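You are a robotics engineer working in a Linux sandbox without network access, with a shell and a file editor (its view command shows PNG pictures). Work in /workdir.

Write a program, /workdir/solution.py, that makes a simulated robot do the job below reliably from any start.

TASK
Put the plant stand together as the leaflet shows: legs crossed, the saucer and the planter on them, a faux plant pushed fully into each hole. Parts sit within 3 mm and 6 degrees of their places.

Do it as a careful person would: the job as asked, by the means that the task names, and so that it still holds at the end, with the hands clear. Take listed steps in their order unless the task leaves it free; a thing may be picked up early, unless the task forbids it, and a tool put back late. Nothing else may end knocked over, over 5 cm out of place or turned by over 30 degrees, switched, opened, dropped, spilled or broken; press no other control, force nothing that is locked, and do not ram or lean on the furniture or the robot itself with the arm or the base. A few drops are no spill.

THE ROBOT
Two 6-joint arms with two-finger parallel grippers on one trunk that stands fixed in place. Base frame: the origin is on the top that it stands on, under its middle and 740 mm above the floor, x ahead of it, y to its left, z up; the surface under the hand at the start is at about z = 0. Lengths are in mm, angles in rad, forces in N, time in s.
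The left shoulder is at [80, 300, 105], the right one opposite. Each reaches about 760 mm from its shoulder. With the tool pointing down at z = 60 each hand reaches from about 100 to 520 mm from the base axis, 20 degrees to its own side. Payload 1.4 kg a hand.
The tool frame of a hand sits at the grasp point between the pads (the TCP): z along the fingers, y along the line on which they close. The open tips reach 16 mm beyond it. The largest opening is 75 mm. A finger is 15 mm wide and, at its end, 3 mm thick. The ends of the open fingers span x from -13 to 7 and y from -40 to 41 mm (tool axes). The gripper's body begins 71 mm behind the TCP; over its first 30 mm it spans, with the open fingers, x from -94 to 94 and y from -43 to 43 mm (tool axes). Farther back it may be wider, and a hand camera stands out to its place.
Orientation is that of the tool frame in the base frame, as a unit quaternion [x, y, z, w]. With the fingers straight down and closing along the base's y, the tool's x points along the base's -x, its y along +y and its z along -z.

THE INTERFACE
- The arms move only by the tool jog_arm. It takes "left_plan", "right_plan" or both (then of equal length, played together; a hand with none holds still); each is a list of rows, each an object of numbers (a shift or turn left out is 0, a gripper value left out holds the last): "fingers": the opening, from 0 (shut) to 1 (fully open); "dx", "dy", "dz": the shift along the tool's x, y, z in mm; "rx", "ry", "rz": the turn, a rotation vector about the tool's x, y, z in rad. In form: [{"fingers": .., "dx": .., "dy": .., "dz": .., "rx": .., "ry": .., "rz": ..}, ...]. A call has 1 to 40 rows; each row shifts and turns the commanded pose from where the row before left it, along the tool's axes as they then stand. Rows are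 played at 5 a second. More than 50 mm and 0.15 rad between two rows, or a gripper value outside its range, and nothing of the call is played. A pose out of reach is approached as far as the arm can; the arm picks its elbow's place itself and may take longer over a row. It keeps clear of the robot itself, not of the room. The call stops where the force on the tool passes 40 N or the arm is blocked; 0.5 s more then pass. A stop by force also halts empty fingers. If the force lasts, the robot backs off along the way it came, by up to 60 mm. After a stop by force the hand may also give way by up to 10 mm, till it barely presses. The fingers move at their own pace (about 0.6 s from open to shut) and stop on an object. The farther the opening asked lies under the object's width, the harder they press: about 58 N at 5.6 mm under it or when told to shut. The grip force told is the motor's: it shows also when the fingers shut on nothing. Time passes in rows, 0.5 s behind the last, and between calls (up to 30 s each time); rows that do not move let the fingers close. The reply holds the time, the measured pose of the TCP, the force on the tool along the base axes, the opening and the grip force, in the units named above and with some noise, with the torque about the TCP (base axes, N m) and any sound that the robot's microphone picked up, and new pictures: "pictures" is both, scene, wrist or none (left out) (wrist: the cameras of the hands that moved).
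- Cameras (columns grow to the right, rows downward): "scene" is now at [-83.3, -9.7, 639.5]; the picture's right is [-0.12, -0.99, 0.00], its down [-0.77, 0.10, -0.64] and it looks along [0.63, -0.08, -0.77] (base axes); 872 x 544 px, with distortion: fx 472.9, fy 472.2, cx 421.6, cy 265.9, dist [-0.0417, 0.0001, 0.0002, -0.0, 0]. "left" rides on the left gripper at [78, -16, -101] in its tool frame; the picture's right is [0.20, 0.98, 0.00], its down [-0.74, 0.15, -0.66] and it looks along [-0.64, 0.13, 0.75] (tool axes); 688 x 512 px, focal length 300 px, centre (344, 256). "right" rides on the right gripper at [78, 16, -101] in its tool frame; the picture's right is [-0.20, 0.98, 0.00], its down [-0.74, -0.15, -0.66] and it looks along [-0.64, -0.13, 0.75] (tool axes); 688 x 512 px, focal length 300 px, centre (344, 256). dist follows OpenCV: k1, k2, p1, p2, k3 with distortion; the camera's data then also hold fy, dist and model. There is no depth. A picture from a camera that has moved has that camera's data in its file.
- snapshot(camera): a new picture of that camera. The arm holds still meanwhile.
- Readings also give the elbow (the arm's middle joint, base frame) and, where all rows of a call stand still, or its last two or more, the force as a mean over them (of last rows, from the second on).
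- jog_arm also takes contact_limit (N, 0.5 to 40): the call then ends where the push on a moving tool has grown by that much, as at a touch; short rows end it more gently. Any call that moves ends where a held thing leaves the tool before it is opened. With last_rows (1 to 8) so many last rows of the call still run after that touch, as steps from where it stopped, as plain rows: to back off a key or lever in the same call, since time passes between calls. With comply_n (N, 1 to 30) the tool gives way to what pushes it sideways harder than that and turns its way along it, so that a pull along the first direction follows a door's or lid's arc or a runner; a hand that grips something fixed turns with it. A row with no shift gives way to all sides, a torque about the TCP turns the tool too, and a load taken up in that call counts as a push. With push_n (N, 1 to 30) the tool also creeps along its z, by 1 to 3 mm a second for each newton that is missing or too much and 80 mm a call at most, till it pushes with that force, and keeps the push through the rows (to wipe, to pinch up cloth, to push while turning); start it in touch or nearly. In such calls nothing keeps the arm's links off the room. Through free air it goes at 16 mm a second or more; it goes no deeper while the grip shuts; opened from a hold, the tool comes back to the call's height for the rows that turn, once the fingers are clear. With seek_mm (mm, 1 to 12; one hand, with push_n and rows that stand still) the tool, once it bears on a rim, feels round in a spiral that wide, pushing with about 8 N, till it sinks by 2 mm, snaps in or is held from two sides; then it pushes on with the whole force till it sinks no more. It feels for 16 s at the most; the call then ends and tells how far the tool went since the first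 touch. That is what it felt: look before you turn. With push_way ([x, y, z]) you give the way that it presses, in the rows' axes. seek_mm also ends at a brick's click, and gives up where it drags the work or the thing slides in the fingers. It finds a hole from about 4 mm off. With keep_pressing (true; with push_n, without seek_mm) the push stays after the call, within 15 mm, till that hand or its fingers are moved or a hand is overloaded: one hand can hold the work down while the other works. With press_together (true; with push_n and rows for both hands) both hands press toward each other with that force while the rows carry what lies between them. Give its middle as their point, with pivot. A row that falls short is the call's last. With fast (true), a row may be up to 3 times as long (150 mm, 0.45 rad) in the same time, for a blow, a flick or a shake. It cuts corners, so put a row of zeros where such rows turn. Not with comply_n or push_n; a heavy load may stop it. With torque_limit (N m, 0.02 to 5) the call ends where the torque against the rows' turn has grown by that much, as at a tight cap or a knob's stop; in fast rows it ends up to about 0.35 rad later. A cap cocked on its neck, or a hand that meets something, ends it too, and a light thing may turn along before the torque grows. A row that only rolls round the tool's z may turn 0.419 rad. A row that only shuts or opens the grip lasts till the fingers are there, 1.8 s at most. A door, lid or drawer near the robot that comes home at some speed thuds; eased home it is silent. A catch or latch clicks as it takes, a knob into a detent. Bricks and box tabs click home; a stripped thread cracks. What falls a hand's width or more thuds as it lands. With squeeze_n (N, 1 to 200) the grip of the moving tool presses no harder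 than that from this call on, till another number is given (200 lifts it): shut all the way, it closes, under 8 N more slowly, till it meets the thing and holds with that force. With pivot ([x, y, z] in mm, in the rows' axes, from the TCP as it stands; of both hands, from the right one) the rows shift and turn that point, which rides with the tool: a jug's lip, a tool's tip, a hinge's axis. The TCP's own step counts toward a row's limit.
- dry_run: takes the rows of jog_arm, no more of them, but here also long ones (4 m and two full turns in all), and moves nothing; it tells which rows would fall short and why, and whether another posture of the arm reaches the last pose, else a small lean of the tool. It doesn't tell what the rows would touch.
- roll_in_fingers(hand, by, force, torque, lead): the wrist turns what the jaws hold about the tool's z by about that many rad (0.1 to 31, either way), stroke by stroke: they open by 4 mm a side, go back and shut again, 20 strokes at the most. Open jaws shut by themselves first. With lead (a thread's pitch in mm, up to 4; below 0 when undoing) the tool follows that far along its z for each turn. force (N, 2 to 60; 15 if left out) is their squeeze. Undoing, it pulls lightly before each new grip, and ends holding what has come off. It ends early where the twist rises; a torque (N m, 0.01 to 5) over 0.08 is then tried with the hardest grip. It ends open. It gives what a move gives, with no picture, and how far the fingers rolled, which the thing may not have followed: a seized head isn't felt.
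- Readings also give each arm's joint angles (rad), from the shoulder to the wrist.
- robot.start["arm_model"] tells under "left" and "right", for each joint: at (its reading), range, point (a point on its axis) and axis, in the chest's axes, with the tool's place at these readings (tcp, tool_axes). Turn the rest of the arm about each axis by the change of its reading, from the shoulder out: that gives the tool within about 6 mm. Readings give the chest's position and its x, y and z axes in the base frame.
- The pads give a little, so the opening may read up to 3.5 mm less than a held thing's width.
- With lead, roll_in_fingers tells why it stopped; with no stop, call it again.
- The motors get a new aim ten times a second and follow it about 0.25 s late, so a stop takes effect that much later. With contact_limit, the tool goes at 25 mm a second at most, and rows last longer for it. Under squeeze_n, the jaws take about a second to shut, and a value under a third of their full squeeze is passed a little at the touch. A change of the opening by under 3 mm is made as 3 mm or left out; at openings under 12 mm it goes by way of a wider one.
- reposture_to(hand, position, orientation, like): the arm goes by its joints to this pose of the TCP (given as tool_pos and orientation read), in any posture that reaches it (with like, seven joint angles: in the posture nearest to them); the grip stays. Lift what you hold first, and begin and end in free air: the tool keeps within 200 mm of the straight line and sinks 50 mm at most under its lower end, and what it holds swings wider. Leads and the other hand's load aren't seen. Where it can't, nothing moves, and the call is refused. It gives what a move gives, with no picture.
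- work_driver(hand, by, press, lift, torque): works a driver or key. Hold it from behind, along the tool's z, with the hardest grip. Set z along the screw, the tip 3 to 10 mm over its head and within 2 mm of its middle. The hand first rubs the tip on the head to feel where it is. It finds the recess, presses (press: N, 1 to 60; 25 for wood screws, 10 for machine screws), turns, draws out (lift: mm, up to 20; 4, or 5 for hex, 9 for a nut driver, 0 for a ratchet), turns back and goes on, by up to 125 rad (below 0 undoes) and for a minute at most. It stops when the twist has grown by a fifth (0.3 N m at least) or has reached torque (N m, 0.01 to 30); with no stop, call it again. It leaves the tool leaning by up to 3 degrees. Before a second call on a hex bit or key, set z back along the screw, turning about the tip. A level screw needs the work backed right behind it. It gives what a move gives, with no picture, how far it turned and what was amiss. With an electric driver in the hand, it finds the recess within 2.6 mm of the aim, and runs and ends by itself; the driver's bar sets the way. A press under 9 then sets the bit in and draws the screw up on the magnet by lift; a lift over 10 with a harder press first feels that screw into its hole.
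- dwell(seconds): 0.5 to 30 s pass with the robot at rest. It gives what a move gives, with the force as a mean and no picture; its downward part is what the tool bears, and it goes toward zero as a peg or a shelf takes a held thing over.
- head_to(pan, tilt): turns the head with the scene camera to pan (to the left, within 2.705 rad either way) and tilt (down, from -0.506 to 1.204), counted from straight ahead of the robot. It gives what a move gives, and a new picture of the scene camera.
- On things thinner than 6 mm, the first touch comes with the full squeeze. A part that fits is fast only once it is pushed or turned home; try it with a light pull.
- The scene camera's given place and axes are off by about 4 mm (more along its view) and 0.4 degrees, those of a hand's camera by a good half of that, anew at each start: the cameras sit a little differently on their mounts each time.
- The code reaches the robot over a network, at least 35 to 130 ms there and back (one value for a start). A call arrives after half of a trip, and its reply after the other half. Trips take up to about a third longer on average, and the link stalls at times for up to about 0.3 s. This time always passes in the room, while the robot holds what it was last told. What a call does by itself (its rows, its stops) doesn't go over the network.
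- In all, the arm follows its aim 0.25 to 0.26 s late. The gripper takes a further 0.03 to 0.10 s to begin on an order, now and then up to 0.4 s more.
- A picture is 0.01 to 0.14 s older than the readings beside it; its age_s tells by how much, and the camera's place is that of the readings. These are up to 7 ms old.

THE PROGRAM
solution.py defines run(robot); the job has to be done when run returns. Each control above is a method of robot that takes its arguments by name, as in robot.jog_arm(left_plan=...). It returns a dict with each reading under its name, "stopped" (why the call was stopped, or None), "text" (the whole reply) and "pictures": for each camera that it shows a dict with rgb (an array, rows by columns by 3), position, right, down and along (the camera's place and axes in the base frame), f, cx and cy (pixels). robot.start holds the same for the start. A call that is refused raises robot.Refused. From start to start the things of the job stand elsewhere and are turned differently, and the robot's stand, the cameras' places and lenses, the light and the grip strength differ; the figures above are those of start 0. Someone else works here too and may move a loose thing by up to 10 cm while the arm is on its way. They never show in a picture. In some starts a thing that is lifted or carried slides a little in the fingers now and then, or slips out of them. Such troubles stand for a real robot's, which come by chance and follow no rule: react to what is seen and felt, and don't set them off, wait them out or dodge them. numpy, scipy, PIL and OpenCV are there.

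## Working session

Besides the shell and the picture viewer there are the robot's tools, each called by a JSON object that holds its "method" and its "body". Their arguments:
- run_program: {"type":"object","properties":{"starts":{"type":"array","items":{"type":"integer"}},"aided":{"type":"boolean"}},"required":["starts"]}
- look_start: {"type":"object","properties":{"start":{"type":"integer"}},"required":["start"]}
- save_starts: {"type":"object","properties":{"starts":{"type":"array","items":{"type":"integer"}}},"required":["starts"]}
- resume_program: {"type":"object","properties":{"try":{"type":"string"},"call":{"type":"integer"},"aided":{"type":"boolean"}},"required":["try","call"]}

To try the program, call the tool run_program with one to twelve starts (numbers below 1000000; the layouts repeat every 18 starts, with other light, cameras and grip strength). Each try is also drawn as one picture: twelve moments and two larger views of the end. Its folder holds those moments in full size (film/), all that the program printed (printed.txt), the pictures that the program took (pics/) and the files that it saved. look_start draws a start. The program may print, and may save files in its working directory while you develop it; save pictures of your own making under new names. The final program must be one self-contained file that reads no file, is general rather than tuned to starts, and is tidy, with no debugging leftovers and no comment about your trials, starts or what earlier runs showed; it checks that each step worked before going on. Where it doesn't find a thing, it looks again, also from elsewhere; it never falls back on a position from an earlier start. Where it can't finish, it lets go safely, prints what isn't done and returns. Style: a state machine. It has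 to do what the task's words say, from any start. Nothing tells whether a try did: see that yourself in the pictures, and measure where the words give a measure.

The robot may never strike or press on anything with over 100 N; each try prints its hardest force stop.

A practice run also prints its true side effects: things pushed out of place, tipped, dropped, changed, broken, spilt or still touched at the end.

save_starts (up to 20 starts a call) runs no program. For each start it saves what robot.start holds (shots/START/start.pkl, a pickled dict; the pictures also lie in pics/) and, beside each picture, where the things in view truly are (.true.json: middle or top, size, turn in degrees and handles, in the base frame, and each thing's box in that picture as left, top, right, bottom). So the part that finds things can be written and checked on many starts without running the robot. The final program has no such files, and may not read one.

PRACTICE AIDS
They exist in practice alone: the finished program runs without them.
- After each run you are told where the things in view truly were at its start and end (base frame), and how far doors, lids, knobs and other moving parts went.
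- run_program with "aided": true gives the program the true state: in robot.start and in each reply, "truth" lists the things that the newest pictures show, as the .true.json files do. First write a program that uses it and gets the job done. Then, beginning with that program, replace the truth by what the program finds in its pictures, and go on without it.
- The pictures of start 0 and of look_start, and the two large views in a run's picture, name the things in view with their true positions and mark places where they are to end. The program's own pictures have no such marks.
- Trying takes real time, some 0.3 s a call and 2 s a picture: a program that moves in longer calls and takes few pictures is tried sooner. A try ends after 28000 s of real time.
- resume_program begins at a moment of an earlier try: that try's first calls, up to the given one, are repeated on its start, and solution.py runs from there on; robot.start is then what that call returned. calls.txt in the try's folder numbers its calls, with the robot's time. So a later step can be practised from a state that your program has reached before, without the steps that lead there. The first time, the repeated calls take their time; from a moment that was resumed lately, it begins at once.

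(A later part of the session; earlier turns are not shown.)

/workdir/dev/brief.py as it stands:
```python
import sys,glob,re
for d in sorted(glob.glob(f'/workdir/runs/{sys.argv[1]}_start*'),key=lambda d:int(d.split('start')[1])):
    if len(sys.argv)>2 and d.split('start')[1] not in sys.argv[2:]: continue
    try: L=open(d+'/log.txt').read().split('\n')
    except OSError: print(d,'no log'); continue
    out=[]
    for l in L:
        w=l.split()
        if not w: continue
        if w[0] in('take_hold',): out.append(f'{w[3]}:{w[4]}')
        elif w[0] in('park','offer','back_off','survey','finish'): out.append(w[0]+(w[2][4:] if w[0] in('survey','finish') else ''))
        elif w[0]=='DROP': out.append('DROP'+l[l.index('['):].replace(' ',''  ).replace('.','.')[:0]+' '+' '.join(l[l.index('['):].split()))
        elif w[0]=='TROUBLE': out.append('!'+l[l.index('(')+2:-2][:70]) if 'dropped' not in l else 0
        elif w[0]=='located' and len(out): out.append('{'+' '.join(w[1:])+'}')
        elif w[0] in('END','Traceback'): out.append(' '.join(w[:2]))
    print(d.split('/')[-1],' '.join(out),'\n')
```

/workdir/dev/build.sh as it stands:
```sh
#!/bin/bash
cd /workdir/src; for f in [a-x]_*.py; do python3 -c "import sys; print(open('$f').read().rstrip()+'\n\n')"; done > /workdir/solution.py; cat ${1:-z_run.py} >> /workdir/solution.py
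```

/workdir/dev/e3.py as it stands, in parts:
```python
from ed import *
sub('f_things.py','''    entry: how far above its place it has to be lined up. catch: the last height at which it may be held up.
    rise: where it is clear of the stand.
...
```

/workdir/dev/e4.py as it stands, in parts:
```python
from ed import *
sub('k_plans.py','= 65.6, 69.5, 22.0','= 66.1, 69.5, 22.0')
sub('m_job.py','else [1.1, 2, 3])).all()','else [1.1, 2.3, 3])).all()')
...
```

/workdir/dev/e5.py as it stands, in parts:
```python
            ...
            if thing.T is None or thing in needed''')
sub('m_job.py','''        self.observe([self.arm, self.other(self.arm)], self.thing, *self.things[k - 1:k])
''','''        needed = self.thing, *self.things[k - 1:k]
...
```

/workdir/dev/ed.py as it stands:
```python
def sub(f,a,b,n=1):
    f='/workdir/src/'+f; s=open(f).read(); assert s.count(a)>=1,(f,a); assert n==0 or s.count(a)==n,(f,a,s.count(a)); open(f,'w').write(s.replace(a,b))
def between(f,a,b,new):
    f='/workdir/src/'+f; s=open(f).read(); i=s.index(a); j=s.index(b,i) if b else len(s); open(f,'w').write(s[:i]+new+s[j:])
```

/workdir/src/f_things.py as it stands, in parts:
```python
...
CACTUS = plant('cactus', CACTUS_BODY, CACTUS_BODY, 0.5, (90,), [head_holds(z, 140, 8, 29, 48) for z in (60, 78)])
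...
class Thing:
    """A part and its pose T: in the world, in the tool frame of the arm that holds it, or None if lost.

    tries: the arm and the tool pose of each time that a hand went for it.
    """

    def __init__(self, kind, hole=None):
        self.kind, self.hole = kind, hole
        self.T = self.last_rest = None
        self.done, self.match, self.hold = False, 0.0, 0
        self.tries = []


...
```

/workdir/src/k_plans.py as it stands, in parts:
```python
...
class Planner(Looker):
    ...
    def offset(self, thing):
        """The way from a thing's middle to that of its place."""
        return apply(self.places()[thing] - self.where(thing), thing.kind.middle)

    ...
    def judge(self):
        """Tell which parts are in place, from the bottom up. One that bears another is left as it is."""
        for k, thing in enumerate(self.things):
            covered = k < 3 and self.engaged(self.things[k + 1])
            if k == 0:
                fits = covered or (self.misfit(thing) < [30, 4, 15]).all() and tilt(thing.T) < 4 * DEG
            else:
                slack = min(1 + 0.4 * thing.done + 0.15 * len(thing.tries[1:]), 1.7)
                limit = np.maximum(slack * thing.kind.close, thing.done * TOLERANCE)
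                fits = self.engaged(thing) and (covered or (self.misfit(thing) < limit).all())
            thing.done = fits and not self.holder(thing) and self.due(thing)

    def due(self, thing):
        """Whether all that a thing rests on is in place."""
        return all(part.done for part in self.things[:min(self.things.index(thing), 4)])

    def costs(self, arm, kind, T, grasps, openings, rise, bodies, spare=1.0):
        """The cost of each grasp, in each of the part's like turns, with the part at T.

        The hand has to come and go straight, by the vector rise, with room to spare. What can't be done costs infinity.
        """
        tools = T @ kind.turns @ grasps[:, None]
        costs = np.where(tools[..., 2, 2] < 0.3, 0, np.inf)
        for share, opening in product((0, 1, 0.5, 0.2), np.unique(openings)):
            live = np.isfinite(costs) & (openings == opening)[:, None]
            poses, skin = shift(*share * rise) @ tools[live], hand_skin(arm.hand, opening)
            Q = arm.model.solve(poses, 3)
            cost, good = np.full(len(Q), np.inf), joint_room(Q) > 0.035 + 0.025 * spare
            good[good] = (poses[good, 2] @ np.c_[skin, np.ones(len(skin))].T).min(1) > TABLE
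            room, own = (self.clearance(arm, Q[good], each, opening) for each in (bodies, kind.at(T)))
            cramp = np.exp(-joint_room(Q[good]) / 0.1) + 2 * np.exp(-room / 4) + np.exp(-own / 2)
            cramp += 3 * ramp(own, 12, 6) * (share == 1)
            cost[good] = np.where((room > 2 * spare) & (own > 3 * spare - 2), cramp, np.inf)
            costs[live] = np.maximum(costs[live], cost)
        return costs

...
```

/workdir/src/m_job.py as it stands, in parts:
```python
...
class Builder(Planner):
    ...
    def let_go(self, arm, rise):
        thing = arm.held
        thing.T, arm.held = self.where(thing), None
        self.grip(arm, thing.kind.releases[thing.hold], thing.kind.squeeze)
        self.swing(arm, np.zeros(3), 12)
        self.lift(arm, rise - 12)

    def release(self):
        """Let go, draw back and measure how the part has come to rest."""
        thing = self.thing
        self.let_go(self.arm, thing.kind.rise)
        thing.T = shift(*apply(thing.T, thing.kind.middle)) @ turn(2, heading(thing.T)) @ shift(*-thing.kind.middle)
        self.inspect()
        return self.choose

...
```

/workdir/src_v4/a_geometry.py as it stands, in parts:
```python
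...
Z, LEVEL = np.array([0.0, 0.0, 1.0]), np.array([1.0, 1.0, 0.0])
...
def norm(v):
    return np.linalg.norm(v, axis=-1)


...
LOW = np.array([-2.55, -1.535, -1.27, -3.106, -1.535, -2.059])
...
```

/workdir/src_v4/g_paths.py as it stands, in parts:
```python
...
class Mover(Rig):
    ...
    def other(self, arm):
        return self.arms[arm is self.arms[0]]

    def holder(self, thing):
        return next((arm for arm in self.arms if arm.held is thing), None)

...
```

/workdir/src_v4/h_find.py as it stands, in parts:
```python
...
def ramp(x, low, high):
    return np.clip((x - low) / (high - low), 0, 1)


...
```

```bash
cd /workdir/dev; export OMP_NUM_THREADS=1 OPENBLAS_NUM_THREADS=1; cat > e6.py <<'EOF'
from ed import *
sub('k_plans.py','''            cramp += 3 * ramp(own, 12, 6) * (share == 1)
''','''            cramp += 3 * ramp(own, 12, 6) * (share == 1) + ramp(Q[good, 2] - LOW[2], 0.6, 0.1)
''')
sub('k_plans.py','''        The hand has to come and go straight, by the vector rise, with room to spare. What can't be done costs infinity.
''','''        The hand has to come and go straight, by the vector rise, with room and reach to spare.
        What can't be done costs infinity.
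''')
sub('k_plans.py','''        """Tell which parts are in place, from the bottom up. One that bears another is left as it is."""
''','''        """Tell which parts are in place, from the bottom up. One that bears another is left as it is.

        The cactus also stands for the planter, which can be slid back to the middle by it at the end.
        """
''')
sub('k_plans.py','''            thing.done = fits and not self.holder(thing) and self.due(thing)
''','''            if thing.kind is CACTUS and all(other.done for other in self.things[:k]):
                fits = fits and norm(self.offset(self.things[3]) * LEVEL) < 1.5 + 0.4 * thing.placings
            thing.done = fits and not self.holder(thing) and self.due(thing)
''')
sub('f_things.py','''    tries: the arm and the tool pose of each time that a hand went for it.
''','''    tries: the arm and the tool pose of each time that a hand went for it.
    placings: how often it was let go in its place.
''')
sub('f_things.py','''        self.tries = []
''','''        self.tries, self.placings = [], 0
''')
sub('m_job.py','''        self.let_go(self.arm, thing.kind.rise)
''','''        self.let_go(self.arm, thing.kind.rise)
        thing.placings += 1
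''')
EOF
python e6.py; (python sim.py "range(0,18,2)" | grep -v "^The plant" > s1a.txt &  python sim.py "range(1,18,2)" | grep -v "^The plant" > s1b.txt; wait); cat s1a.txt s1b.txt | sort -n | sed 's/ c[0-9.]* / /g'
```

```text
0 cact:R 80/10 p0.73 | PARK[ -9. 128.] | cros:R 50/50 p1.85 e1.20 | sauc:L 20/20 p1.80 e0.77 | plan:L 30/30 p1.46 e0.62 | succ1:L 30/30 p0.78 e0.94 | succ2:R 20/20 p1.88 e0.57 | cact:L 50/40 p2.14 e0.90 12s
approach: no free way for the left arm
approach: no free way for the right arm
1 cros:L 60/60 p0.99 e1.74 | sauc:L 10/10 p2.06 e0.84 | plan:L 20/20 p1.18 e0.80 | succ1:L 30/30 p0.71 e1.17 | succ2:R 30/30 p1.90 e0.35 | cact:R 60/30 p1.05 e0.55 6s
2 cact:L 90/0 p0.96 | PARK[ 18. 132.] | cros:L 60/60 p0.99 e1.74 | sauc:L 10/10 p2.05 e0.99 | plan:L 20/20 p1.24 e0.80 | succ1:L 20/20 p0.92 e0.96 | succ2:R 30/30 p1.88 e0.35 | cact:L 100/8 p0.94 e2.31 10s
3 cros:L 50/50 p0.75 e1.58 | sauc:L 10/10 p1.83 e0.99 | plan:L 20/20 p1.18 e0.80 | succ1:L 20/20 p0.95 e0.96 | succ2:R 30/30 p2.03 e0.35 | cact:R 100/14 p0.17 e1.54 7s
4 cros:L 50/50 p0.75 e1.58 | sauc:L 10/10 p1.81 e0.99 | plan:L 20/20 p1.20 e0.77 | succ1:R 180/13 p2.03 | OFFER[ -60. -151.  234.] t81 | succ1:L 20/61 p1.13 e0.96 | succ2:R 30/30 p1.80 e0.35 | cact:L 60/30 p1.44 e1.19 9s
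5 cact:L 90/10 p0.80 | PARK[ 53. 140.] | cros:L 40/40 p1.12 e1.64 | sauc:L 10/10 p2.04 e1.26 | plan:L 20/20 p1.07 e1.02 | succ1:R 180/13 p1.38 | OFFER[  25. -216.  196.] t85 | succ1:L 20/66 p0.96 e1.09 | succ2:R 50/50 p2.06 e0.67 | cact:L 40/48 p1.87 e1.26 11s
6 cros:L 60/60 p0.99 e1.74 | sauc:L 10/10 p1.80 e0.99 | plan:L 20/20 p1.12 e0.77 | succ1:L 30/30 p0.63 e1.17 | succ2:R 30/30 p1.92 e0.35 | cact:R 140/50 p1.96 | OFFER[-132.  -72.  105.] t80 | cact:L 30/50 p1.88 e0.78 13s
7 cact:R 110/20 p1.40 | PARK[-220.   56.] | cros:R 40/40 p1.75 e1.41 | sauc:R 10/10 p0.88 e0.82 | plan:L 40/40 p1.21 e0.56 | succ1:R 10/10 p2.03 | PARK[-98. 204.] | succ2:R 20/20 p1.98 e0.94 | succ1:L 30/29 p1.77 e0.41 | cact:R 50/37 p2.01 e1.10 15s
8 cact:R 90/0 p0.80 | PARK[125. -38.] | cros:L 60/60 p0.64 e1.56 | sauc:L 10/10 p1.82 e0.98 | plan:L 20/20 p1.19 e0.83 | succ1:R 140/16 p1.97 | OFFER[-99. -64. 177.] t70 | succ1:L 20/90 p2.22 e1.03 | succ2:R 20/20 p1.98 e0.55 | cact:R 50/39 p1.34 e0.86 13s
9 cact:R 70/20 p0.53 | PARK[115. -39.] | cros:R 40/40 p1.75 e1.41 | sauc:R 10/10 p1.03 e0.82 | plan:R 30/30 p0.40 e1.06 | succ1:L 50/50 p0.74 e1.19 | succ2:R 20/20 p1.98 e0.94 | cact:R 50/39 p1.41 e1.15 11s
10 cros:L 50/50 p0.75 e1.58 | sauc:L 10/10 p1.81 e0.99 | plan:L 20/20 p1.17 e0.80 | succ1:R 160/32 | succ1:R 170/4 p1.84 | OFFER[-29. -57. 220.] t84 | succ1:L 20/65 p1.29 e0.96 | succ2:R 30/30 p1.89 e0.35 | cact:R 60/30 p0.44 e0.55 17s
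11 cros:R 50/50 p1.85 e1.20 | sauc:R 20/20 p0.67 e0.73 | plan:L 30/30 p1.39 e0.62 | succ1:L 30/30 p0.80 e0.94 | succ2:R 20/20 p1.92 e0.57 | cact:R 80/14 p0.73 e1.24 9s
12 cact:L 80/10 p0.62 | PARK[-212. -310.] | cros:L 60/60 p0.99 e1.74 | sauc:L 10/10 p1.83 e0.99 | plan:L 20/20 p1.21 e0.77 | succ1:L 30/30 p1.21 e1.17 | succ2:R 30/30 p1.92 e0.35 | cact:L 50/39 p1.35 e1.13 13s
13 cact:L 90/0 p1.35 | PARK[-44. 139.] | cros:L 60/60 p0.99 e1.74 | sauc:L 10/10 p1.80 e0.99 | plan:L 20/20 p1.14 e0.80 | succ1:L 20/20 p0.78 e0.96 | succ2:R 30/30 p1.86 e0.35 | cact:L 50/39 p2.15 e1.30 11s
14 cros:L 60/60 p0.99 e1.74 | sauc:L 10/10 p1.82 e0.99 | plan:L 20/20 p0.82 e0.80 | succ1:L 20/20 p0.66 e0.96 | succ2:R 30/30 p1.96 e0.35 | cact:R 100/14 p0.24 e1.54 9s
15 cact:L 90/10 p0.37 | PARK[ 19. 184.] | cros:R 50/50 p1.76 e0.95 | sauc:L 10/10 p2.06 e0.77 | plan:L 30/30 p1.39 e0.87 | succ1:L 20/20 p0.78 e0.82 | succ2:R 30/30 p2.05 e0.71 | cact:L 90/2 p0.84 e1.90 11s
16 cact:R 90/0 p0.69 | PARK[-188.   18.] | cros:L 50/50 p0.75 e1.58 | sauc:L 10/10 p1.80 e0.99 | plan:L 20/20 p0.71 e0.80 | succ1:L 20/20 p1.16 e0.96 | succ2:R 30/30 p1.98 e0.35 | cact:L 50/40 | cact:L 70/20 p2.02 e1.41 17s
17 cact:L 90/0 p0.84 | PARK[  84. -134.] | cros:L 60/60 p0.99 e1.74 | sauc:L 10/10 p1.76 e0.99 | plan:L 20/20 p1.22 e0.80 | succ1:L 30/30 p0.68 e1.17 | succ2:R 30/30 p1.97 e0.35 | cact:R 140/51 p1.55 | OFFER[-132.  -72.  105.] t80 | cact:L 30/50 p1.88 e0.78 16s
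```

```bash
cd /workdir/dev; export OMP_NUM_THREADS=1 OPENBLAS_NUM_THREADS=1; python - <<'EOF'
from ed import *
sub('k_plans.py','+ ramp(Q[good, 2] - LOW[2], 0.6, 0.1)','+ 2 * ramp(Q[good, 2] - LOW[2], 0.6, 0.15)')
EOF
(python sim.py "range(0,18,2)" | grep -v "^The plant" > s1a.txt &  python sim.py "range(1,18,2)" | grep -v "^The plant" > s1b.txt; wait); cat s1a.txt s1b.txt | sort -n | sed 's/ | cros[^|]*| sauc[^|]*/ /'
```

```text
0 cact:R 80/10 c9.5 p0.73 | PARK[ -9. 128.] | plan:L 30/30 c1.1 p1.46 e0.62 | succ1:L 30/30 c1.2 p0.78 e0.94 | succ2:R 20/20 c1.0 p1.88 e0.57 | cact:L 50/40 c2.2 p2.14 e0.90 12s
approach: no free way for the left arm
approach: no free way for the right arm
1 cros:L 60/60 c0.1 p0.99 e1.74 | sauc:L 10/10 c0.8 p2.06 e0.84 | plan:L 20/20 c1.0 p1.18 e0.80 | succ1:L 30/30 c1.0 p0.71 e1.17 | succ2:R 40/40 c1.3 p1.95 e0.85 | cact:R 60/30 c2.1 p1.05 e0.55 6s
2 cact:L 90/0 c9.3 p0.96 | PARK[ 18. 132.] | plan:L 20/20 c1.0 p1.24 e0.80 | succ1:L 20/20 c0.8 p0.92 e0.96 | succ2:R 40/40 c1.3 p2.00 e0.85 | cact:L 100/8 c3.1 p0.94 e2.31 11s
3 cros:L 50/50 c0.1 p0.75 e1.58 | sauc:L 10/10 c1.1 p1.83 e0.99 | plan:L 20/20 c1.0 p1.18 e0.80 | succ1:L 20/20 c0.8 p0.95 e0.96 | succ2:R 40/40 c1.4 p2.05 e0.85 | cact:R 100/14 c5.2 p0.17 e1.54 7s
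4 cros:L 50/50 c0.1 p0.75 e1.58 | sauc:L 10/10 c1.1 p1.81 e0.99 | plan:L 20/20 c1.0 p1.20 e0.77 | succ1:R 180/13 c4.9 p2.03 | OFFER[ -60. -151.  234.] t81 | succ1:L 20/61 c4.9 p1.13 e0.96 | succ2:R 40/40 c1.3 p1.92 e0.85 | cact:L 60/30 c1.6 p1.44 e1.19 10s
5 cact:L 90/10 c10.0 p0.80 | PARK[ 53. 140.] | plan:L 20/20 c1.0 p1.07 e1.02 | succ1:R 180/13 c4.9 p1.38 | OFFER[  25. -216.  196.] t85 | succ1:L 20/66 c4.9 p0.96 e1.09 | succ2:R 50/50 c1.7 p2.06 e0.67 | cact:L 40/48 c2.0 p1.87 e1.26 12s
6 cros:L 60/60 c0.1 p0.99 e1.74 | sauc:L 10/10 c1.1 p1.80 e0.99 | plan:L 20/20 c1.1 p1.12 e0.77 | succ1:L 30/30 c1.1 p0.63 e1.17 | succ2:R 40/40 c1.3 p1.91 e0.85 | cact:R 140/50 c5.6 p1.96 | OFFER[-132.  -72.  105.] t80 | cact:L 30/50 c5.6 p1.88 e0.78 14s
7 cact:R 110/20 c9.7 p1.40 | PARK[-220.   56.] | plan:L 40/40 c1.2 p1.21 e0.56 | succ1:R 10/10 c12.5 p2.03 | PARK[-98. 204.] | succ2:R 20/20 c0.9 p1.98 e0.94 | succ1:L 40/39 c1.3 p1.71 e0.87 | cact:R 50/37 c1.9 p2.01 e1.10 16s
8 cact:R 90/0 c9.3 p0.80 | PARK[125. -38.] | plan:L 20/20 c1.0 p1.19 e0.83 | succ1:R 140/16 c5.7 p1.97 | OFFER[-99. -64. 177.] t70 | succ1:L 20/90 c5.7 p2.22 e1.03 | succ2:R 30/30 c1.2 p2.03 e0.92 | cact:R 50/39 c2.0 p1.34 e0.86 14s
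9 cact:R 70/20 c9.7 p0.53 | PARK[115. -39.] | plan:R 40/40 c1.2 p0.86 e1.28 | succ1:L 50/50 c1.8 p0.74 e1.19 | succ2:R 20/20 c0.8 p1.98 e0.94 | cact:R 50/39 c2.1 p1.41 e1.15 12s
10 cros:L 50/50 c0.1 p0.75 e1.58 | sauc:L 10/10 c1.1 p1.81 e0.99 | plan:L 20/20 c1.0 p1.17 e0.80 | succ1:R 160/32 | succ1:R 170/4 c5.3 p1.84 | OFFER[-29. -57. 220.] t84 | succ1:L 20/65 c5.3 p1.29 e0.96 | succ2:R 40/40 c1.4 p2.00 e0.85 | cact:R 60/30 c2.3 p0.44 e0.55 20s
11 cros:R 50/50 c0.1 p1.85 e1.20 | sauc:R 20/20 c0.9 p0.67 e0.73 | plan:L 30/30 c1.1 p1.39 e0.62 | succ1:L 30/30 c1.0 p0.80 e0.94 | succ2:R 20/20 c1.0 p1.92 e0.57 | cact:R 80/14 c2.6 p0.73 e1.24 10s
12 cact:L 80/10 c9.6 p0.62 | PARK[-212. -310.] | plan:L 20/20 c1.0 p1.21 e0.77 | succ1:L 30/30 c1.0 p1.21 e1.17 | succ2:R 40/40 c1.3 p1.97 e0.85 | cact:L 50/39 c2.1 p1.35 e1.13 15s
13 cact:L 90/0 c9.3 p1.35 | PARK[-44. 139.] | plan:L 20/20 c1.0 p1.14 e0.80 | succ1:L 20/20 c0.9 p0.78 e0.96 | succ2:R 40/40 c1.3 p1.91 e0.85 | cact:L 50/39 c2.1 p2.15 e1.30 12s
14 cros:L 60/60 c0.1 p0.99 e1.74 | sauc:L 10/10 c1.1 p1.82 e0.99 | plan:L 20/20 c1.0 p0.82 e0.80 | succ1:L 20/20 c0.9 p0.66 e0.96 | succ2:R 40/40 c1.3 p2.01 e0.85 | cact:R 100/14 c4.9 p0.24 e1.54 10s
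15 cact:L 90/10 c10.2 p0.50 | PARK[ 40. 149.] | plan:L 30/30 c1.1 p1.39 e0.87 | succ1:L 20/20 c0.9 p0.78 e0.82 | succ2:R 30/30 c1.0 p2.05 e0.71 | cact:L 100/8 c3.2 p0.78 e2.25 15s
16 cact:R 90/0 c9.4 p0.69 | PARK[-188.   18.] | plan:L 20/20 c1.0 p0.71 e0.80 | succ1:L 20/20 c0.9 p1.16 e0.96 | succ2:R 40/40 c1.3 p2.08 e0.85 | cact:L 50/40 | cact:L 70/20 c2.6 p2.02 e1.41 20s
17 cact:L 90/0 c9.3 p0.84 | PARK[  84. -134.] | plan:L 20/20 c1.0 p1.22 e0.80 | succ1:L 30/30 c1.1 p0.68 e1.17 | succ2:R 40/40 c1.3 p2.03 e0.85 | cact:R 140/51 c6.4 p1.55 | OFFER[-132.  -72.  105.] t80 | cact:L 30/50 c6.4 p1.88 e0.78 19s
```

```bash
cd /workdir/dev; ./build.sh ../dev/logrun.py; sed -i 's/< 1.5 + 0.4 \* thing.placings/< (0.01 if thing.placings < 2 else 1.5 + 0.4 * thing.placings)/' ../solution.py; grep -n "placings" ../solution.py
```

```text
920:    placings: how often it was let go in its place.
927:        self.tries, self.placings = [], 0
1628:                fits = fits and norm(self.offset(self.things[3]) * LEVEL) < (0.01 if thing.placings < 2 else 1.5 + 0.4 * thing.placings)
2141:        thing.placings += 1
```

{"method": "run_program", "body": {"starts": [78,79,80,81,84,89], "aided": true}}

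```text
start 78: the program ran to its end; ended at 827 s after 381 calls; force stops 0; side effects: none; picture: runs/031_start78/film.png
truly, at the start (base frame, mm): crossing leg frame middle [428.0, -97.0, 69.0], turned 0.0 degrees; gilt saucer middle [289.0, 321.0, 14.0], turned 72.0 degrees; white planter middle [457.0, 216.0, 47.0], turned 101.0 degrees; faux cactus middle [357.0, -16.0, 21.0], turned 115.0 degrees; faux succulent middle [145.0, -206.0, 29.0], turned 110.0 degrees; faux succulent middle [165.0, -80.0, 29.0], turned 83.0 degrees; notched leg frame middle [368.0, 103.0, 69.0], turned -90.0 degrees; planter project board middle [368.0, 103.0, 15.0], turned -90.0 degrees; plant stand leaflet middle [647.0, 291.0, 133.0], turned -89.0 degrees
truly, at the end (base frame, mm): crossing leg frame middle [367.0, 102.0, 69.0], turned 0.0 degrees; gilt saucer middle [367.0, 102.0, 80.0], turned -79.0 degrees; white planter middle [367.0, 103.0, 117.0], turned 30.0 degrees; faux cactus middle [394.0, 103.0, 171.0], turned 67.0 degrees; faux succulent middle [353.0, 126.0, 151.0], turned 163.0 degrees; faux succulent middle [353.0, 79.0, 151.0], turned -5.0 degrees; notched leg frame middle [367.0, 102.0, 69.0], turned -90.0 degrees; planter project board middle [368.0, 103.0, 15.0], turned -90.0 degrees; plant stand leaflet middle [647.0, 291.0, 133.0], turned -89.0 degrees
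The plant stand is put together.

start 79: the program ran to its end; ended at 1112 s after 529 calls; force stops 0; side effects: none; picture: runs/031_start79/film.png
truly, at the start (base frame, mm): crossing leg frame middle [428.0, -297.0, 69.0], turned 0.0 degrees; gilt saucer middle [278.0, 107.0, 14.0], turned 38.0 degrees; white planter middle [448.0, 118.0, 47.0], turned -90.0 degrees; faux cactus middle [319.0, -98.0, 21.0], turned 36.0 degrees; faux succulent middle [225.0, -324.0, 35.0], turned 83.0 degrees; notched leg frame middle [368.0, -97.0, 69.0], turned -90.0 degrees; planter project board middle [368.0, -97.0, 15.0], turned -90.0 degrees; plant stand leaflet middle [649.0, 178.0, 133.0], turned -91.0 degrees
truly, at the end (base frame, mm): crossing leg frame middle [368.0, -97.0, 69.0], turned 0.0 degrees; gilt saucer middle [368.0, -97.0, 80.0], turned 105.0 degrees; white planter middle [369.0, -96.0, 117.0], turned -89.0 degrees; faux cactus middle [397.0, -95.0, 171.0], turned 49.0 degrees; faux succulent middle [355.0, -121.0, 151.0], turned -166.0 degrees; faux succulent middle [355.0, -72.0, 151.0], turned 41.0 degrees; notched leg frame middle [368.0, -97.0, 69.0], turned -90.0 degrees; planter project board middle [368.0, -97.0, 15.0], turned -90.0 degrees; plant stand leaflet middle [649.0, 178.0, 133.0], turned -91.0 degrees
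take_hold: the fingers missed the saucer
approach: the saucer is not where it was
park: the succulent is not where it was
The plant stand is put together.

start 80: the program ran to its end; ended at 928 s after 442 calls; force stops 0; side effects: none; picture: runs/031_start80/film.png
truly, at the start (base frame, mm): crossing leg frame middle [378.0, -147.0, 69.0], turned 0.0 degrees; gilt saucer middle [238.0, 228.0, 14.0], turned -90.0 degrees; white planter middle [398.0, 268.0, 47.0], turned -90.0 degrees; faux cactus middle [220.0, 94.0, 21.0], turned 54.0 degrees; faux succulent middle [148.0, -178.0, 27.0], turned 50.0 degrees; faux succulent middle [221.0, -253.0, 29.0], turned 91.0 degrees; plant stand leaflet middle [594.0, 285.0, 133.0], turned -90.0 degrees; notched leg frame middle [318.0, 53.0, 69.0], turned -90.0 degrees; planter project board middle [318.0, 53.0, 15.0], turned -90.0 degrees
truly, at the end (base frame, mm): crossing leg frame middle [318.0, 54.0, 69.0], turned 0.0 degrees; gilt saucer middle [318.0, 53.0, 80.0], turned 175.0 degrees; white planter middle [317.0, 54.0, 117.0], turned -91.0 degrees; faux cactus middle [345.0, 54.0, 171.0], turned 93.0 degrees; faux succulent middle [304.0, 79.0, 151.0], turned 131.0 degrees; faux succulent middle [303.0, 30.0, 151.0], turned 79.0 degrees; notched leg frame middle [318.0, 54.0, 69.0], turned -90.0 degrees; plant stand leaflet middle [594.0, 285.0, 133.0], turned -90.0 degrees; planter project board middle [318.0, 53.0, 15.0], turned -90.0 degrees
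The plant stand is put together.

start 81: the program ran to its end; ended at 823 s after 444 calls; force stops 0; side effects: none; picture: runs/031_start81/film.png
truly, at the start (base frame, mm): crossing leg frame middle [428.0, -297.0, 69.0], turned 0.0 degrees; gilt saucer middle [266.0, 83.0, 14.0], turned 128.0 degrees; white planter middle [423.0, 108.0, 47.0], turned 178.0 degrees; faux cactus middle [485.0, -30.0, 21.0], turned -109.0 degrees; faux succulent middle [150.0, -445.0, 29.0], turned 3.0 degrees; faux succulent middle [184.0, -279.0, 29.0], turned -130.0 degrees; notched leg frame middle [368.0, -97.0, 69.0], turned -90.0 degrees; planter project board middle [368.0, -97.0, 15.0], turned -90.0 degrees; plant stand leaflet middle [638.0, 162.0, 133.0], turned -90.0 degrees
truly, at the end (base frame, mm): crossing leg frame middle [367.0, -98.0, 69.0], turned 0.0 degrees; gilt saucer middle [368.0, -98.0, 80.0], turned 144.0 degrees; white planter middle [367.0, -98.0, 117.0], turned 149.0 degrees; faux cactus middle [395.0, -99.0, 171.0], turned -153.0 degrees; faux succulent middle [352.0, -121.0, 151.0], turned 168.0 degrees; faux succulent middle [353.0, -73.0, 151.0], turned -73.0 degrees; notched leg frame middle [368.0, -98.0, 69.0], turned -90.0 degrees; planter project board middle [368.0, -97.0, 15.0], turned -90.0 degrees
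The plant stand is put together.

start 84: the program ran to its end; ended at 1188 s after 578 calls; force stops 0; side effects: none; picture: runs/031_start84/film.png
truly, at the start (base frame, mm): crossing leg frame middle [428.0, -97.0, 69.0], turned 0.0 degrees; gilt saucer middle [259.0, 291.0, 14.0], turned 15.0 degrees; white planter middle [448.0, 335.0, 47.0], turned 113.0 degrees; faux cactus middle [404.0, -35.0, 21.0], turned -121.0 degrees; faux succulent middle [271.0, -267.0, 29.0], turned 58.0 degrees; faux succulent middle [119.0, -106.0, 29.0], turned 144.0 degrees; notched leg frame middle [368.0, 103.0, 69.0], turned -90.0 degrees; planter project board middle [368.0, 103.0, 15.0], turned -90.0 degrees; plant stand leaflet middle [650.0, 356.0, 133.0], turned -90.0 degrees
truly, at the end (base frame, mm): crossing leg frame middle [367.0, 104.0, 69.0], turned 1.0 degrees; gilt saucer middle [367.0, 104.0, 80.0], turned -35.0 degrees; white planter middle [367.0, 104.0, 117.0], turned 150.0 degrees; faux cactus middle [395.0, 105.0, 171.0], turned 90.0 degrees; faux succulent middle [353.0, 80.0, 151.0], turned 51.0 degrees; faux succulent middle [353.0, 129.0, 151.0], turned -137.0 degrees; notched leg frame middle [368.0, 104.0, 69.0], turned -89.0 degrees; planter project board middle [368.0, 103.0, 15.0], turned -90.0 degrees; plant stand leaflet middle [650.0, 356.0, 133.0], turned -90.0 degrees
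align: the notched leg frame is not where it was
approach: the planter is not where it was
The plant stand is put together.

start 89: the program ran to its end; ended at 788 s after 410 calls; force stops 0; side effects: none; picture: runs/031_start89/film.png
truly, at the start (base frame, mm): crossing leg frame middle [428.0, -97.0, 69.0], turned 0.0 degrees; gilt saucer middle [308.0, 318.0, 14.0], turned -175.0 degrees; white planter middle [448.0, 318.0, 47.0], turned -90.0 degrees; faux cactus middle [429.0, 110.0, 21.0], turned 146.0 degrees; faux succulent middle [135.0, -107.0, 29.0], turned -140.0 degrees; faux succulent middle [179.0, -216.0, 29.0], turned -75.0 degrees; notched leg frame middle [368.0, 103.0, 69.0], turned -90.0 degrees; plant stand leaflet middle [641.0, 324.0, 133.0], turned -93.0 degrees; planter project board middle [368.0, 103.0, 15.0], turned -90.0 degrees
truly, at the end (base frame, mm): crossing leg frame middle [367.0, 104.0, 69.0], turned 0.0 degrees; gilt saucer middle [367.0, 103.0, 80.0], turned 119.0 degrees; white planter middle [368.0, 103.0, 117.0], turned -90.0 degrees; faux cactus middle [396.0, 104.0, 171.0], turned -1.0 degrees; faux succulent middle [354.0, 79.0, 151.0], turned 152.0 degrees; faux succulent middle [355.0, 127.0, 151.0], turned -60.0 degrees; notched leg frame middle [368.0, 103.0, 69.0], turned -90.0 degrees; planter project board middle [368.0, 103.0, 15.0], turned -90.0 degrees; plant stand leaflet middle [641.0, 324.0, 133.0], turned -93.0 degrees
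The plant stand is put together.
```

```bash
cd /workdir/dev; python brief.py 031; echo; grep -n "" ../runs/031_start84/log.txt | sed -n '18,75p' | cut -c1-230; echo; grep -n "" ../runs/031_start79/log.txt | grep -B14 -A22 "missed the saucer" | cut -c1-230
```

```text
031_start78 cros:l back_off sauc:l plan:l succ:l succ:r cact:r offer cact:l cact:l finish378 END 826.6 

031_start79 cact:r park cros:r sauc:r !the fingers missed the saucer !the saucer is not where it was survey136 {sauc [-61.6 148.6 6.8] t2} sauc:r plan:l back_off succ:r park !the succulent is not where it was survey281 {succ [-37.5 175.6 27.8] t167} succ:r offer succ:l succ:r cact:r park cact:r cact:r finish526 END 1111.8 

031_start80 cact:r park cros:l back_off sauc:l plan:l back_off succ:r offer succ:l succ:r cact:r park cact:l cact:l finish439 END 928.2 

031_start81 cact:r park cros:r sauc:r plan:r back_off back_off back_off succ:l succ:r cact:r cact:r finish441 END 822.5 

031_start84 cros:r !the notched leg frame is not where it was survey78 {notc [74.8 0.2 7.6] t91} park notc:l park notc:l back_off cros:r cact:r park sauc:l !the planter is not where it was survey331 {plan [ 30. 193.5 41.1] t1} plan:l back_off succ:l succ:r cact:r cact:l finish575 END 1187.6 

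031_start89 cact:l park cros:l sauc:l plan:l succ:l succ:r cact:l cact:l finish407 END 787.8 


18:  look5 call76 rls -- 89 60 60 20 73 75 cros [ 6.8  3.4 94.9] t1.9 err[-0.2  0.4 -0.1] yaw0 t2
19:  TROUBLE Trouble('the notched leg frame is not where it was')
20:recover 191s call76 cros r w14.9 
21:choose 197s call78 cros r w14.9 
22:survey 197s call78 cros r w14.9 
23:  look6 call89 lllss -- 90 63 76 88 76 76 
24:  located notc [74.8  0.2  7.6] t91
25:choose 234s call89 cros r w14.9 [432.5 164.6  21.1]
26:decide 234s call89 cros r w14.9 
27:  look7 call91 r?s 81 91 60 69 81 74 0 cros [ -55.1 -429.   226.7] t20.1 err[ 1.9 -0.  -0.3] yaw-0 t20
28:park 239s call91 cros r w14.9 
29:  settle [ 0.  -1.2  0.8  1.3  3.1  5.4] 1 [-0.  -0.1  0.1 -0.8  0.8  1.8]
30:  look8 call100 rs 81 82 60 68 76 74 0 cros [ 192.2 -380.6   56.1] t1.0 err[-1.8  2.4 -0.9] yaw0 t0
31:choose 261s call100 cros r w27.8 [426.4   6.4  27.2]
32:approach 261s call100 notc l w75.0 
33:  look9 call106 ls 93 80 53 77 76 76 0 notc [74.7  0.3  7.9] t90.5 err[ 0.7  0.3 -0.1] yaw-0 t90
34:  look10 call109 ls 86 80 56 67 81 76 0 notc [75.   0.2  7.8] t90.4 err[ 1.   0.2 -0.2] yaw-0 t90
35:  settle [ 0.  -1.  -0.1  1.7 -1.2  5. ] 3 [ 0.3 -0.3  0.1  0.7 -0.2  1.9]
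36:  settle [ 0.4  0.3  0.1 -0.4  0.4 -3.2] 1 [ 0.2 -0.   0.2  0.2 -0.1 -0.6]
37:take_hold 289s call114 notc l w40.0 
38:decide 294s call116 notc l w15.2 
39:  look11 call118 ls 88 80 62 65 80 76 0 notc [77.2 -0.5 31.8] t90.9 err[ 0.2 -0.5 -0.2] yaw0 t90
40:park 295s call118 notc l w15.2 
41:  settle [-0.1  0.1 -0.1  1.3 -4.7 -1.7] 3 [ 0.2 -0.2  0.   0.3  0.5  1.1]
42:  look12 call129 ls 93 80 64 60 78 76 0 notc [-72.  355.5   7.2] t90.8 err[0.  0.5 1.2] yaw0 t90
43:choose 323s call129 notc l w28.2 [362.8  55.3  90.8]
44:approach 323s call129 notc l w28.2 
45:  look13 call133 ls 82 81 70 65 81 76 0 notc [-72.1 355.2   7.2] t90.3 err[-0.1  0.2  1.2] yaw0 t90
46:  look14 call136 ls 82 81 68 68 80 76 0 notc [-72.  355.1   7.1] t90.5 err[0.  0.1 1.1] yaw0 t90
47:  settle [-0.2  0.3  0.5 -1.2  0.1 -0.9] 1 [-0.4 -0.1  0.3  0.1 -0.4 -1.3]
48:  settle [-0.2 -0.3  0.3  0.  -0.1 -0.9] 0 [-0.2 -0.3  0.3  0.  -0.1 -0.9]
49:take_hold 337s call138 notc l w40.2 
50:decide 343s call140 notc l w15.0 
51:  look15 call142 ls 84 82 68 77 81 74 0 notc [-70.2 356.4  29.2] t90.6 err[0.8 0.4 2.2] yaw1 t90
52:carry 344s call142 notc l w15.0 
53:  look16 call147 lrs 81 0 62 36 74 76 89 notc [  3.3   1.9 154.4] t7.4 err[ 0.3  1.9 -0.6] yaw-0 t7
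54:align 364s call148 notc l w15.0 [ 4.5 25.9  4.2]
55:  look17 call150 lrs 91 0 68 51 77 73 89 notc [-4.7  1.1 88.7] t4.2 err[ 0.3  3.1 -1.3] yaw0 t4
56:  settle [-0.9 -1.5  0.6  6.2 -2.4  8.5] 5 [ 0.6  0.1 -0.4  0.5  0.1  0.7]
57:  look18 call157 lrs 92 0 61 44 77 74 88 notc [ 0.7 -1.  96.3] t6.3 err[-0.3  2.  -0.7] yaw0 t6
58:lower 374s call157 notc l w15.0 [ 1.2 33.8  6.3]
59:seat 380s call159 notc l w15.0 [1.2 0.  0.7]
60:  look19 call161 lrs 90 0 64 63 77 73 88 notc [-0.2 -2.1 63.1] t0.6 err[ 0.8 -0.1  0.1] yaw0 t1
61:back_off 381s call161 notc l w15.0 [2.1 0.6 0.7]
62:align 384s call162 notc l w15.0 [ 1.5 10.4  2.1]
63:  look20 call164 lrs 93 0 57 62 80 73 89 notc [ 0.4 -1.9 72.8] t2.1 err[ 1.4  0.1 -0.2] yaw0 t2
64:  settle [ 0.9  0.8 -0.3 -0.3  1.9 -5.3] 3 [-0.2  0.2 -0.3  0.4  0.1  0.9]
65:  look21 call169 lrs 92 0 64 64 78 72 88 notc [-0.7 -1.  67. ] t0.9 err[0.3 0.  0. ] yaw0 t1
66:  settle [-0.2  0.2 -0.2  1.   0.6  0.5] 5 [ 0.3  0.3 -1.   0.4  0.  -0.4]
67:  look22 call176 lrs 91 0 56 64 78 71 87 notc [-0.1  0.1 67.8] t1.2 err[-0.1 -0.9 -0.2] yaw0 t1
68:lower 398s call176 notc l w15.0 [0.2 5.3 1.7]
69:seat 401s call177 notc l w15.0 [0.5 0.4 1.2]
70:  look23 call179 lrs 91 0 59 62 78 73 87 notc [-0.2  0.6 62.8] t0.4 err[ 0.8 -0.4 -0.2] yaw0 t0
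71:release 402s call179 notc l w15.0 [0.7 0.3 1.2]
72:  look24 call184 lrs 90 9 59 61 80 74 88 notc [ 0.3  1.2 62.6] t0.2 err[ 0.3  0.2 -0.4] yaw0 t0
73:choose 412s call184 notc l w28.2 [1.2 0.1 1. ]
74:approach 412s call184 cros r w75.0 
75:  look25 call190 rs 84 81 60 72 80 74 0 cros [ 192.  -381.8   56.4] t0.3 err[-2.   1.2 -0.6] yaw-0 t0

33:  look10 call97 rls 90 84 39 63 75 83 83 cros [-0.3  0.1 70.6] t1.4 err[-0.3  0.1 -0.4] yaw-0 t1 | notc [-0.6  0.2 62.8] t0.7 err[ 0.4  0.2 -0.2] yaw-0 t1
34:lower 234s call97 cros r w15.4 [0.1 8.1 1.4]
35:seat 237s call98 cros r w15.4 [0.2 0.4 0.2]
36:  press 3 [-0.   0.1  0.1 -0.4  0.2 -0.2]
37:  look11 call104 rls 92 82 39 57 73 86 84 cros [-0.6  0.2 62.8] t0.2 err[ 0.4  0.2 -0.2] yaw0 t0 | notc [-0.3  0.3 62.8] t0.3 err[-0.3  0.3 -0.2] yaw0 t0
38:release 242s call104 cros r w15.4 [0.4 0.3 0.2]
39:  look12 call109 rls 95 85 27 74 74 84 86 cros [-0.2  0.2 62.8] t0.1 err[-0.2  0.2 -0.2] yaw0 t0 | notc [ 0.1  0.2 62.9] t0.1 err[ 0.1  0.2 -0.1] yaw-0 t0
40:choose 252s call109 cros r w28.3 [0.3 0.3 0.2]
41:approach 252s call109 sauc r w28.3 
42:  look13 call114 rs 90 79 79 52 0 0 44 sauc [-90.  204.    8.5] t0.6 err[ 0.  -0.   0.5] yaw0 t0
43:  look14 call117 rs 87 82 77 31 9 0 57 sauc [-90.  204.    8.6] t0.3 err[-0.   0.   0.6] yaw0 t0
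44:  settle [ 0.   0.7 -0.1 -2.6 -1.3  3.6] 4 [-0.5 -0.4 -0.2  0.2 -2.5  0.2]
45:  settle [-0.7  0.3 -0.1 -0.7 -1.  -3.9] 4 [ 0.1  0.1 -0.1  0.6  0.1  0.1]
46:take_hold 284s call126 sauc r w22.3 
47:  TROUBLE Trouble('the fingers missed the saucer')
48:recover 288s call128 sauc r w22.1 
49:choose 294s call130 sauc r w22.1 [222.7  65.5   0.3]
50:approach 294s call130 sauc r w22.1 
51:  look15 call134 rs? 23 66 -- 0 0 0 89 
52:  TROUBLE Trouble('the saucer is not where it was')
53:recover 303s call134 sauc r w22.1 
54:choose 309s call136 sauc r w22.1 
55:survey 309s call136 sauc r w22.1 
56:  look16 call155 lllsrrrss 94 83 -- 89 70 91 89 
57:  located sauc [-61.6 148.6   6.8] t2
58:choose 362s call155 sauc r w74.8 [160.8  67.3   1.8]
59:approach 362s call155 sauc r w74.8 
60:  look17 call159 rs 83 74 77 62 79 86 83 sauc [-61.7 149.2   8.2] t1.2 err[0.3 0.2 0.2] yaw0 t0
61:  look18 call162 rs 78 64 75 72 0 88 85 sauc [-61.9 149.    8.4] t0.6 err[ 0.1 -0.   0.4] yaw0 t0
62:  settle [ 0.5  0.3  0.1  1.  -2.1 -0.2] 2 [ 0.7  0.1 -0.5  0.4 -0.7 -0.3]
63:  settle [-0.2  0.8 -0.6  0.  -1.2 -1.9] 2 [ 0.3  0.6 -0.2  0.2  0.3 -0.1]
64:take_hold 387s call167 sauc r w21.6 
65:decide 393s call169 sauc r w5.5 
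66:  look19 call171 rs 73 71 80 62 0 89 86 sauc [-64.4 146.9  25.1] t2.9 err[0.6 0.9 0.1] yaw-0 t3
67:carry 393s call171 sauc r w5.5 
68:  look20 call176 rls 89 75 86 82 0 0 44 sauc [  0.8  -1.9 144.4] t1.6 err[0.8 0.1 0.4] yaw0 t2 | cros [ 0.2 -0.1 62.8] t0.2 err[ 0.2 -0.1 -0.2] yaw0 t0
69:align 414s call177 sauc r w5.5 [ 6.6 72.6 11.8]
```

```bash
cd /workdir/dev; for s in 78 80 81 89; do tail -24 ../runs/031_start$s/log.txt | grep -v "look\|settle" | cut -c1-150; echo; done; grep -h -A3 "^lower.*cros" ../runs/03[01]_start*/log.txt | grep -E "^(mesh|lower|back_off|seat)" | awk '{printf "%s ",$1; for(i=7;i<=NF;i++) printf "%s ",$i; if($1!="lower"&&$1!="mesh"||p=="mesh") print ""; p=$1}'
```

```text
  offset [ 0.6 -0.7] true [ 0. -1.] saucer [0. 0.]
centre 753s call348 cact l w27.9 
release 753s call348 cact l w27.9 [1.2 0.4 0.4]
  offset [ 0.6 -0.5] true [ 0. -1.] saucer [0. 0.]
choose 762s call353 cact l w40.9 [0.6 0.4 0.4]
approach 762s call353 cact l w40.9 
take_hold 785s call365 cact l w47.9 
seat 796s call367 cact l w28.1 [0.7 0.1 1.8]
  press 12 [ 0.2  0.2 -0.1 -1.2 -0.2 -0.2]
  offset [ 0.6 -0.8] true [ 0. -1.] saucer [0. 0.]
centre 804s call373 cact l w28.1 
release 804s call373 cact l w28.1 [0.6 0.3 1.3]
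  offset [ 0.7 -0.6] true [ 0. -1.] saucer [0. 0.]
choose 813s call378 cact l w41.2 [0.1 0.4 0.3]
finish 813s call378 cact l w41.2 
END 826.6 [('notc', array([0.9, 0. , 0.5])), ('cros', array([1. , 1. , 0.3])), ('sauc', array([0.9, 0.6, 0.5])), ('plan', array([0.9, 0. , 0.7])), ('s

release 838s call395 cact l w28.2 [0.4 0.1 3.1]
  offset [-0.7  1.1] true [-1.  2.] saucer [0. 1.]
choose 847s call400 cact l w41.1 [0.8 0.  1.3]
approach 847s call400 cact l w41.1 
take_hold 876s call412 cact l w48.2 
seat 885s call414 cact l w28.0 [0.8 1.  0.8]
  press 12 [ 0.2  0.1  0.  -0.1  1.1 -0.1]
  offset [-0.7  1. ] true [-1.  2.] saucer [0. 1.]
centre 892s call420 cact l w28.0 
  shove [-0.7  1. ] lean29 0.9:-0.1 1.2:0.0 1.4:0.0 1.7:0.0 1.9:-0.0 2.2:-0.3 2.4:-0.1 2.7:0.4 2.9:0.4 3.2:1.1 3.3:1.2 0.0:2.6 [-1.5  2.1 -0.1] [0.2 0
  offset [ 0.4 -0.4] true [1. 0.] saucer [0. 1.]
release 907s call434 cact l w28.0 [0.7 0.6 0.2]
  offset [0.2 0.2] true [1. 0.] saucer [0. 1.]
choose 916s call439 cact l w41.0 [0.4 0.9 0.3]
finish 916s call439 cact l w41.0 
END 928.2 [('notc', array([1.4, 1.2, 0.4])), ('cros', array([1. , 0. , 0.3])), ('sauc', array([0.9, 0.3, 0.1])), ('plan', array([0.3, 0.3, 0.6])), ('s

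  shove [1.1 0.4] lean50 0.9:0.4 1.2:0.3 1.4:0.8 1.6:1.1 1.7:1.1 1.8:1.1 1.9:1.2 0.0:1.3 [1.3 0.2 0.8] [ 0.2 -0.3 -0. ]
  offset [0.8 0.3] true [0.5 0. ] saucer [-0.5  0. ]
release 753s call414 cact r w28.1 [2.1 1.2 4.2]
  offset [0.7 0.4] true [0.5 0. ] saucer [-0.5  0. ]
choose 762s call419 cact r w41.2 [0.8 0.7 1.4]
approach 762s call419 cact r w41.2 
take_hold 785s call428 cact r w48.2 
seat 794s call430 cact r w28.1 [0.7 0.  2.2]
  press 12 [ 0.   0.2 -0.2 -0.  -1.  -0.2]
  offset [1.1 0.2] true [0.5 0. ] saucer [-0.5  0. ]
centre 802s call436 cact r w28.1 
release 802s call436 cact r w28.1 [1.  0.4 0.8]
  offset [ 1.  -0.3] true [0.5 0. ] saucer [-0.5  0. ]
choose 810s call441 cact r w41.2 [0.6 0.4 0.5]
finish 810s call441 cact r w41.2 
END 822.5 [('notc', array([0.7, 0.4, 0.3])), ('cros', array([0.9, 0. , 0.5])), ('sauc', array([0.3, 0.7, 0.5])), ('plan', array([1. , 0.3, 1.6])), ('s

release 707s call368 cact l w28.1 [0.9 0.2 0.7]
  offset [0.7 1. ] true [0.5 1.5] saucer [0.5 0.5]
choose 716s call373 cact l w40.9 [0.9 0.1 1.1]
approach 716s call373 cact l w40.9 
take_hold 742s call387 cact l w48.1 
seat 752s call389 cact l w27.8 [2.1 0.2 1.5]
  press 12 [ 0.1 -0.   0.1  0.   0.2 -0.1]
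  offset [1.3 1. ] true [1.5 1.5] saucer [0.5 0.5]
centre 759s call395 cact l w27.8 
  shove [1.3 1. ] lean39 0.9:0.9 1.2:1.0 1.4:1.2 1.7:3.4 0.0:3.7 [2.2 3.2 0.2] [ 0.5 -0.4  0.6]
  offset [-0.4 -0.1] true [-0.5  0.5] saucer [0.5 0.5]
release 766s call402 cact l w27.8 [0.7 0.3 0.8]
  offset [-0.7  0.4] true [-0.5  0.5] saucer [0.5 0.5]
choose 775s call407 cact l w40.9 [0.1 0.6 0.6]
finish 775s call407 cact l w40.9 
END 787.8 [('notc', array([1.5, 0.3, 0.4])), ('cros', array([0.8, 0.1, 0.6])), ('sauc', array([0.8, 0.2, 0.3])), ('plan', array([0.8, 0. , 0.9])), ('s

lower [ 0.6 33.3 1.8] mesh [ 0.2 17. 0.6] lower [0.1 7.2 1.7] 
seat [1.1 0.6 0.2] 
lower [ 0.3 34.8 3.4] mesh [ 0.5 18. 0.4] lower [0.2 8.1 1.4] 
seat [0.4 0.5 0.3] 
lower [ 0.6 34.5 3.4] mesh [ 1. 17.6 0.6] lower [0.3 7.4 1.7] 
seat [0.8 0.3 0.4] 
lower [ 0.9 34.1 2. ] mesh [ 1.5 15.4 0.8] lower [0.1 8.2 1.8] 
seat [0.7 0.2 0.4] 
lower [ 0.9 35.6 3.4] mesh [ 0.2 14.2 0.8] lower [0.4 8.5 1.7] 
seat [0.7 0.6 0.3] 
lower [ 0.2 35.2 3.7] mesh [ 0.6 13.7 0.4] lower [0.3 5.8 1.6] 
seat [2. 0.4 0.4] 
lower [ 0.8 33.5 2. ] mesh [ 0.1 19.3 0.7] lower [0.3 8.6 1.5] 
seat [0.5 0.7 0.3] 
lower [ 0.9 34.2 3.2] mesh [ 1.2 13.8 1.2] lower [0.8 8.2 1.7] 
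seat [1.8 1. 0.9] 
lower [ 0.3 34.3 3. ] mesh [ 0.7 15.8 0.9] lower [0.3 7.7 2.3] 
seat [2. 0.3 0.3] 
lower [ 0.8 34.5 2.7] mesh [ 0.5 17.3 0.6] lower [0.2 7.9 1.5] 
seat [0.5 0.8 0.5] 
lower [ 1.4 35.3 3.5] mesh [ 1.7 16.1 1. ] back_off [ 0.6 10.2 1.7] 
lower [ 1.3 35.5 3.3] mesh [ 1.4 14.6 1.5] lower [0.4 6.6 2.8] 
seat [1.1 1.3 1.4] 
lower [ 0.8 34.9 3.2] mesh [ 0.6 17.5 0.6] lower [0.1 8.1 1.4] 
seat [0.2 0.4 0.2] 
lower [ 0.9 34.6 3.7] mesh [ 0.4 18.4 0.5] back_off [ 0.1 10.4 1.3] 
lower [ 1.1 35. 3.3] mesh [ 0.6 15.4 0.7] lower [0.1 7.4 2.2] 
seat [0.5 0.3 0.5] 
lower [ 0.6 33.6 3. ] mesh [ 0.6 14.5 0.9] lower [0.5 5.5 2.1] 
seat [0.1 0.6 0.6] 
lower [ 0.6 33.6 2. ] mesh [ 0.3 13.5 1. ] lower [0.2 5.8 1.8] 
seat [1.9 0.9 0.6] 
lower [ 0.7 34. 3.3] mesh [ 0.2 16. 0.4] lower [0.2 4.9 2.1] 
seat [0.6 0.6 0.3] 
```

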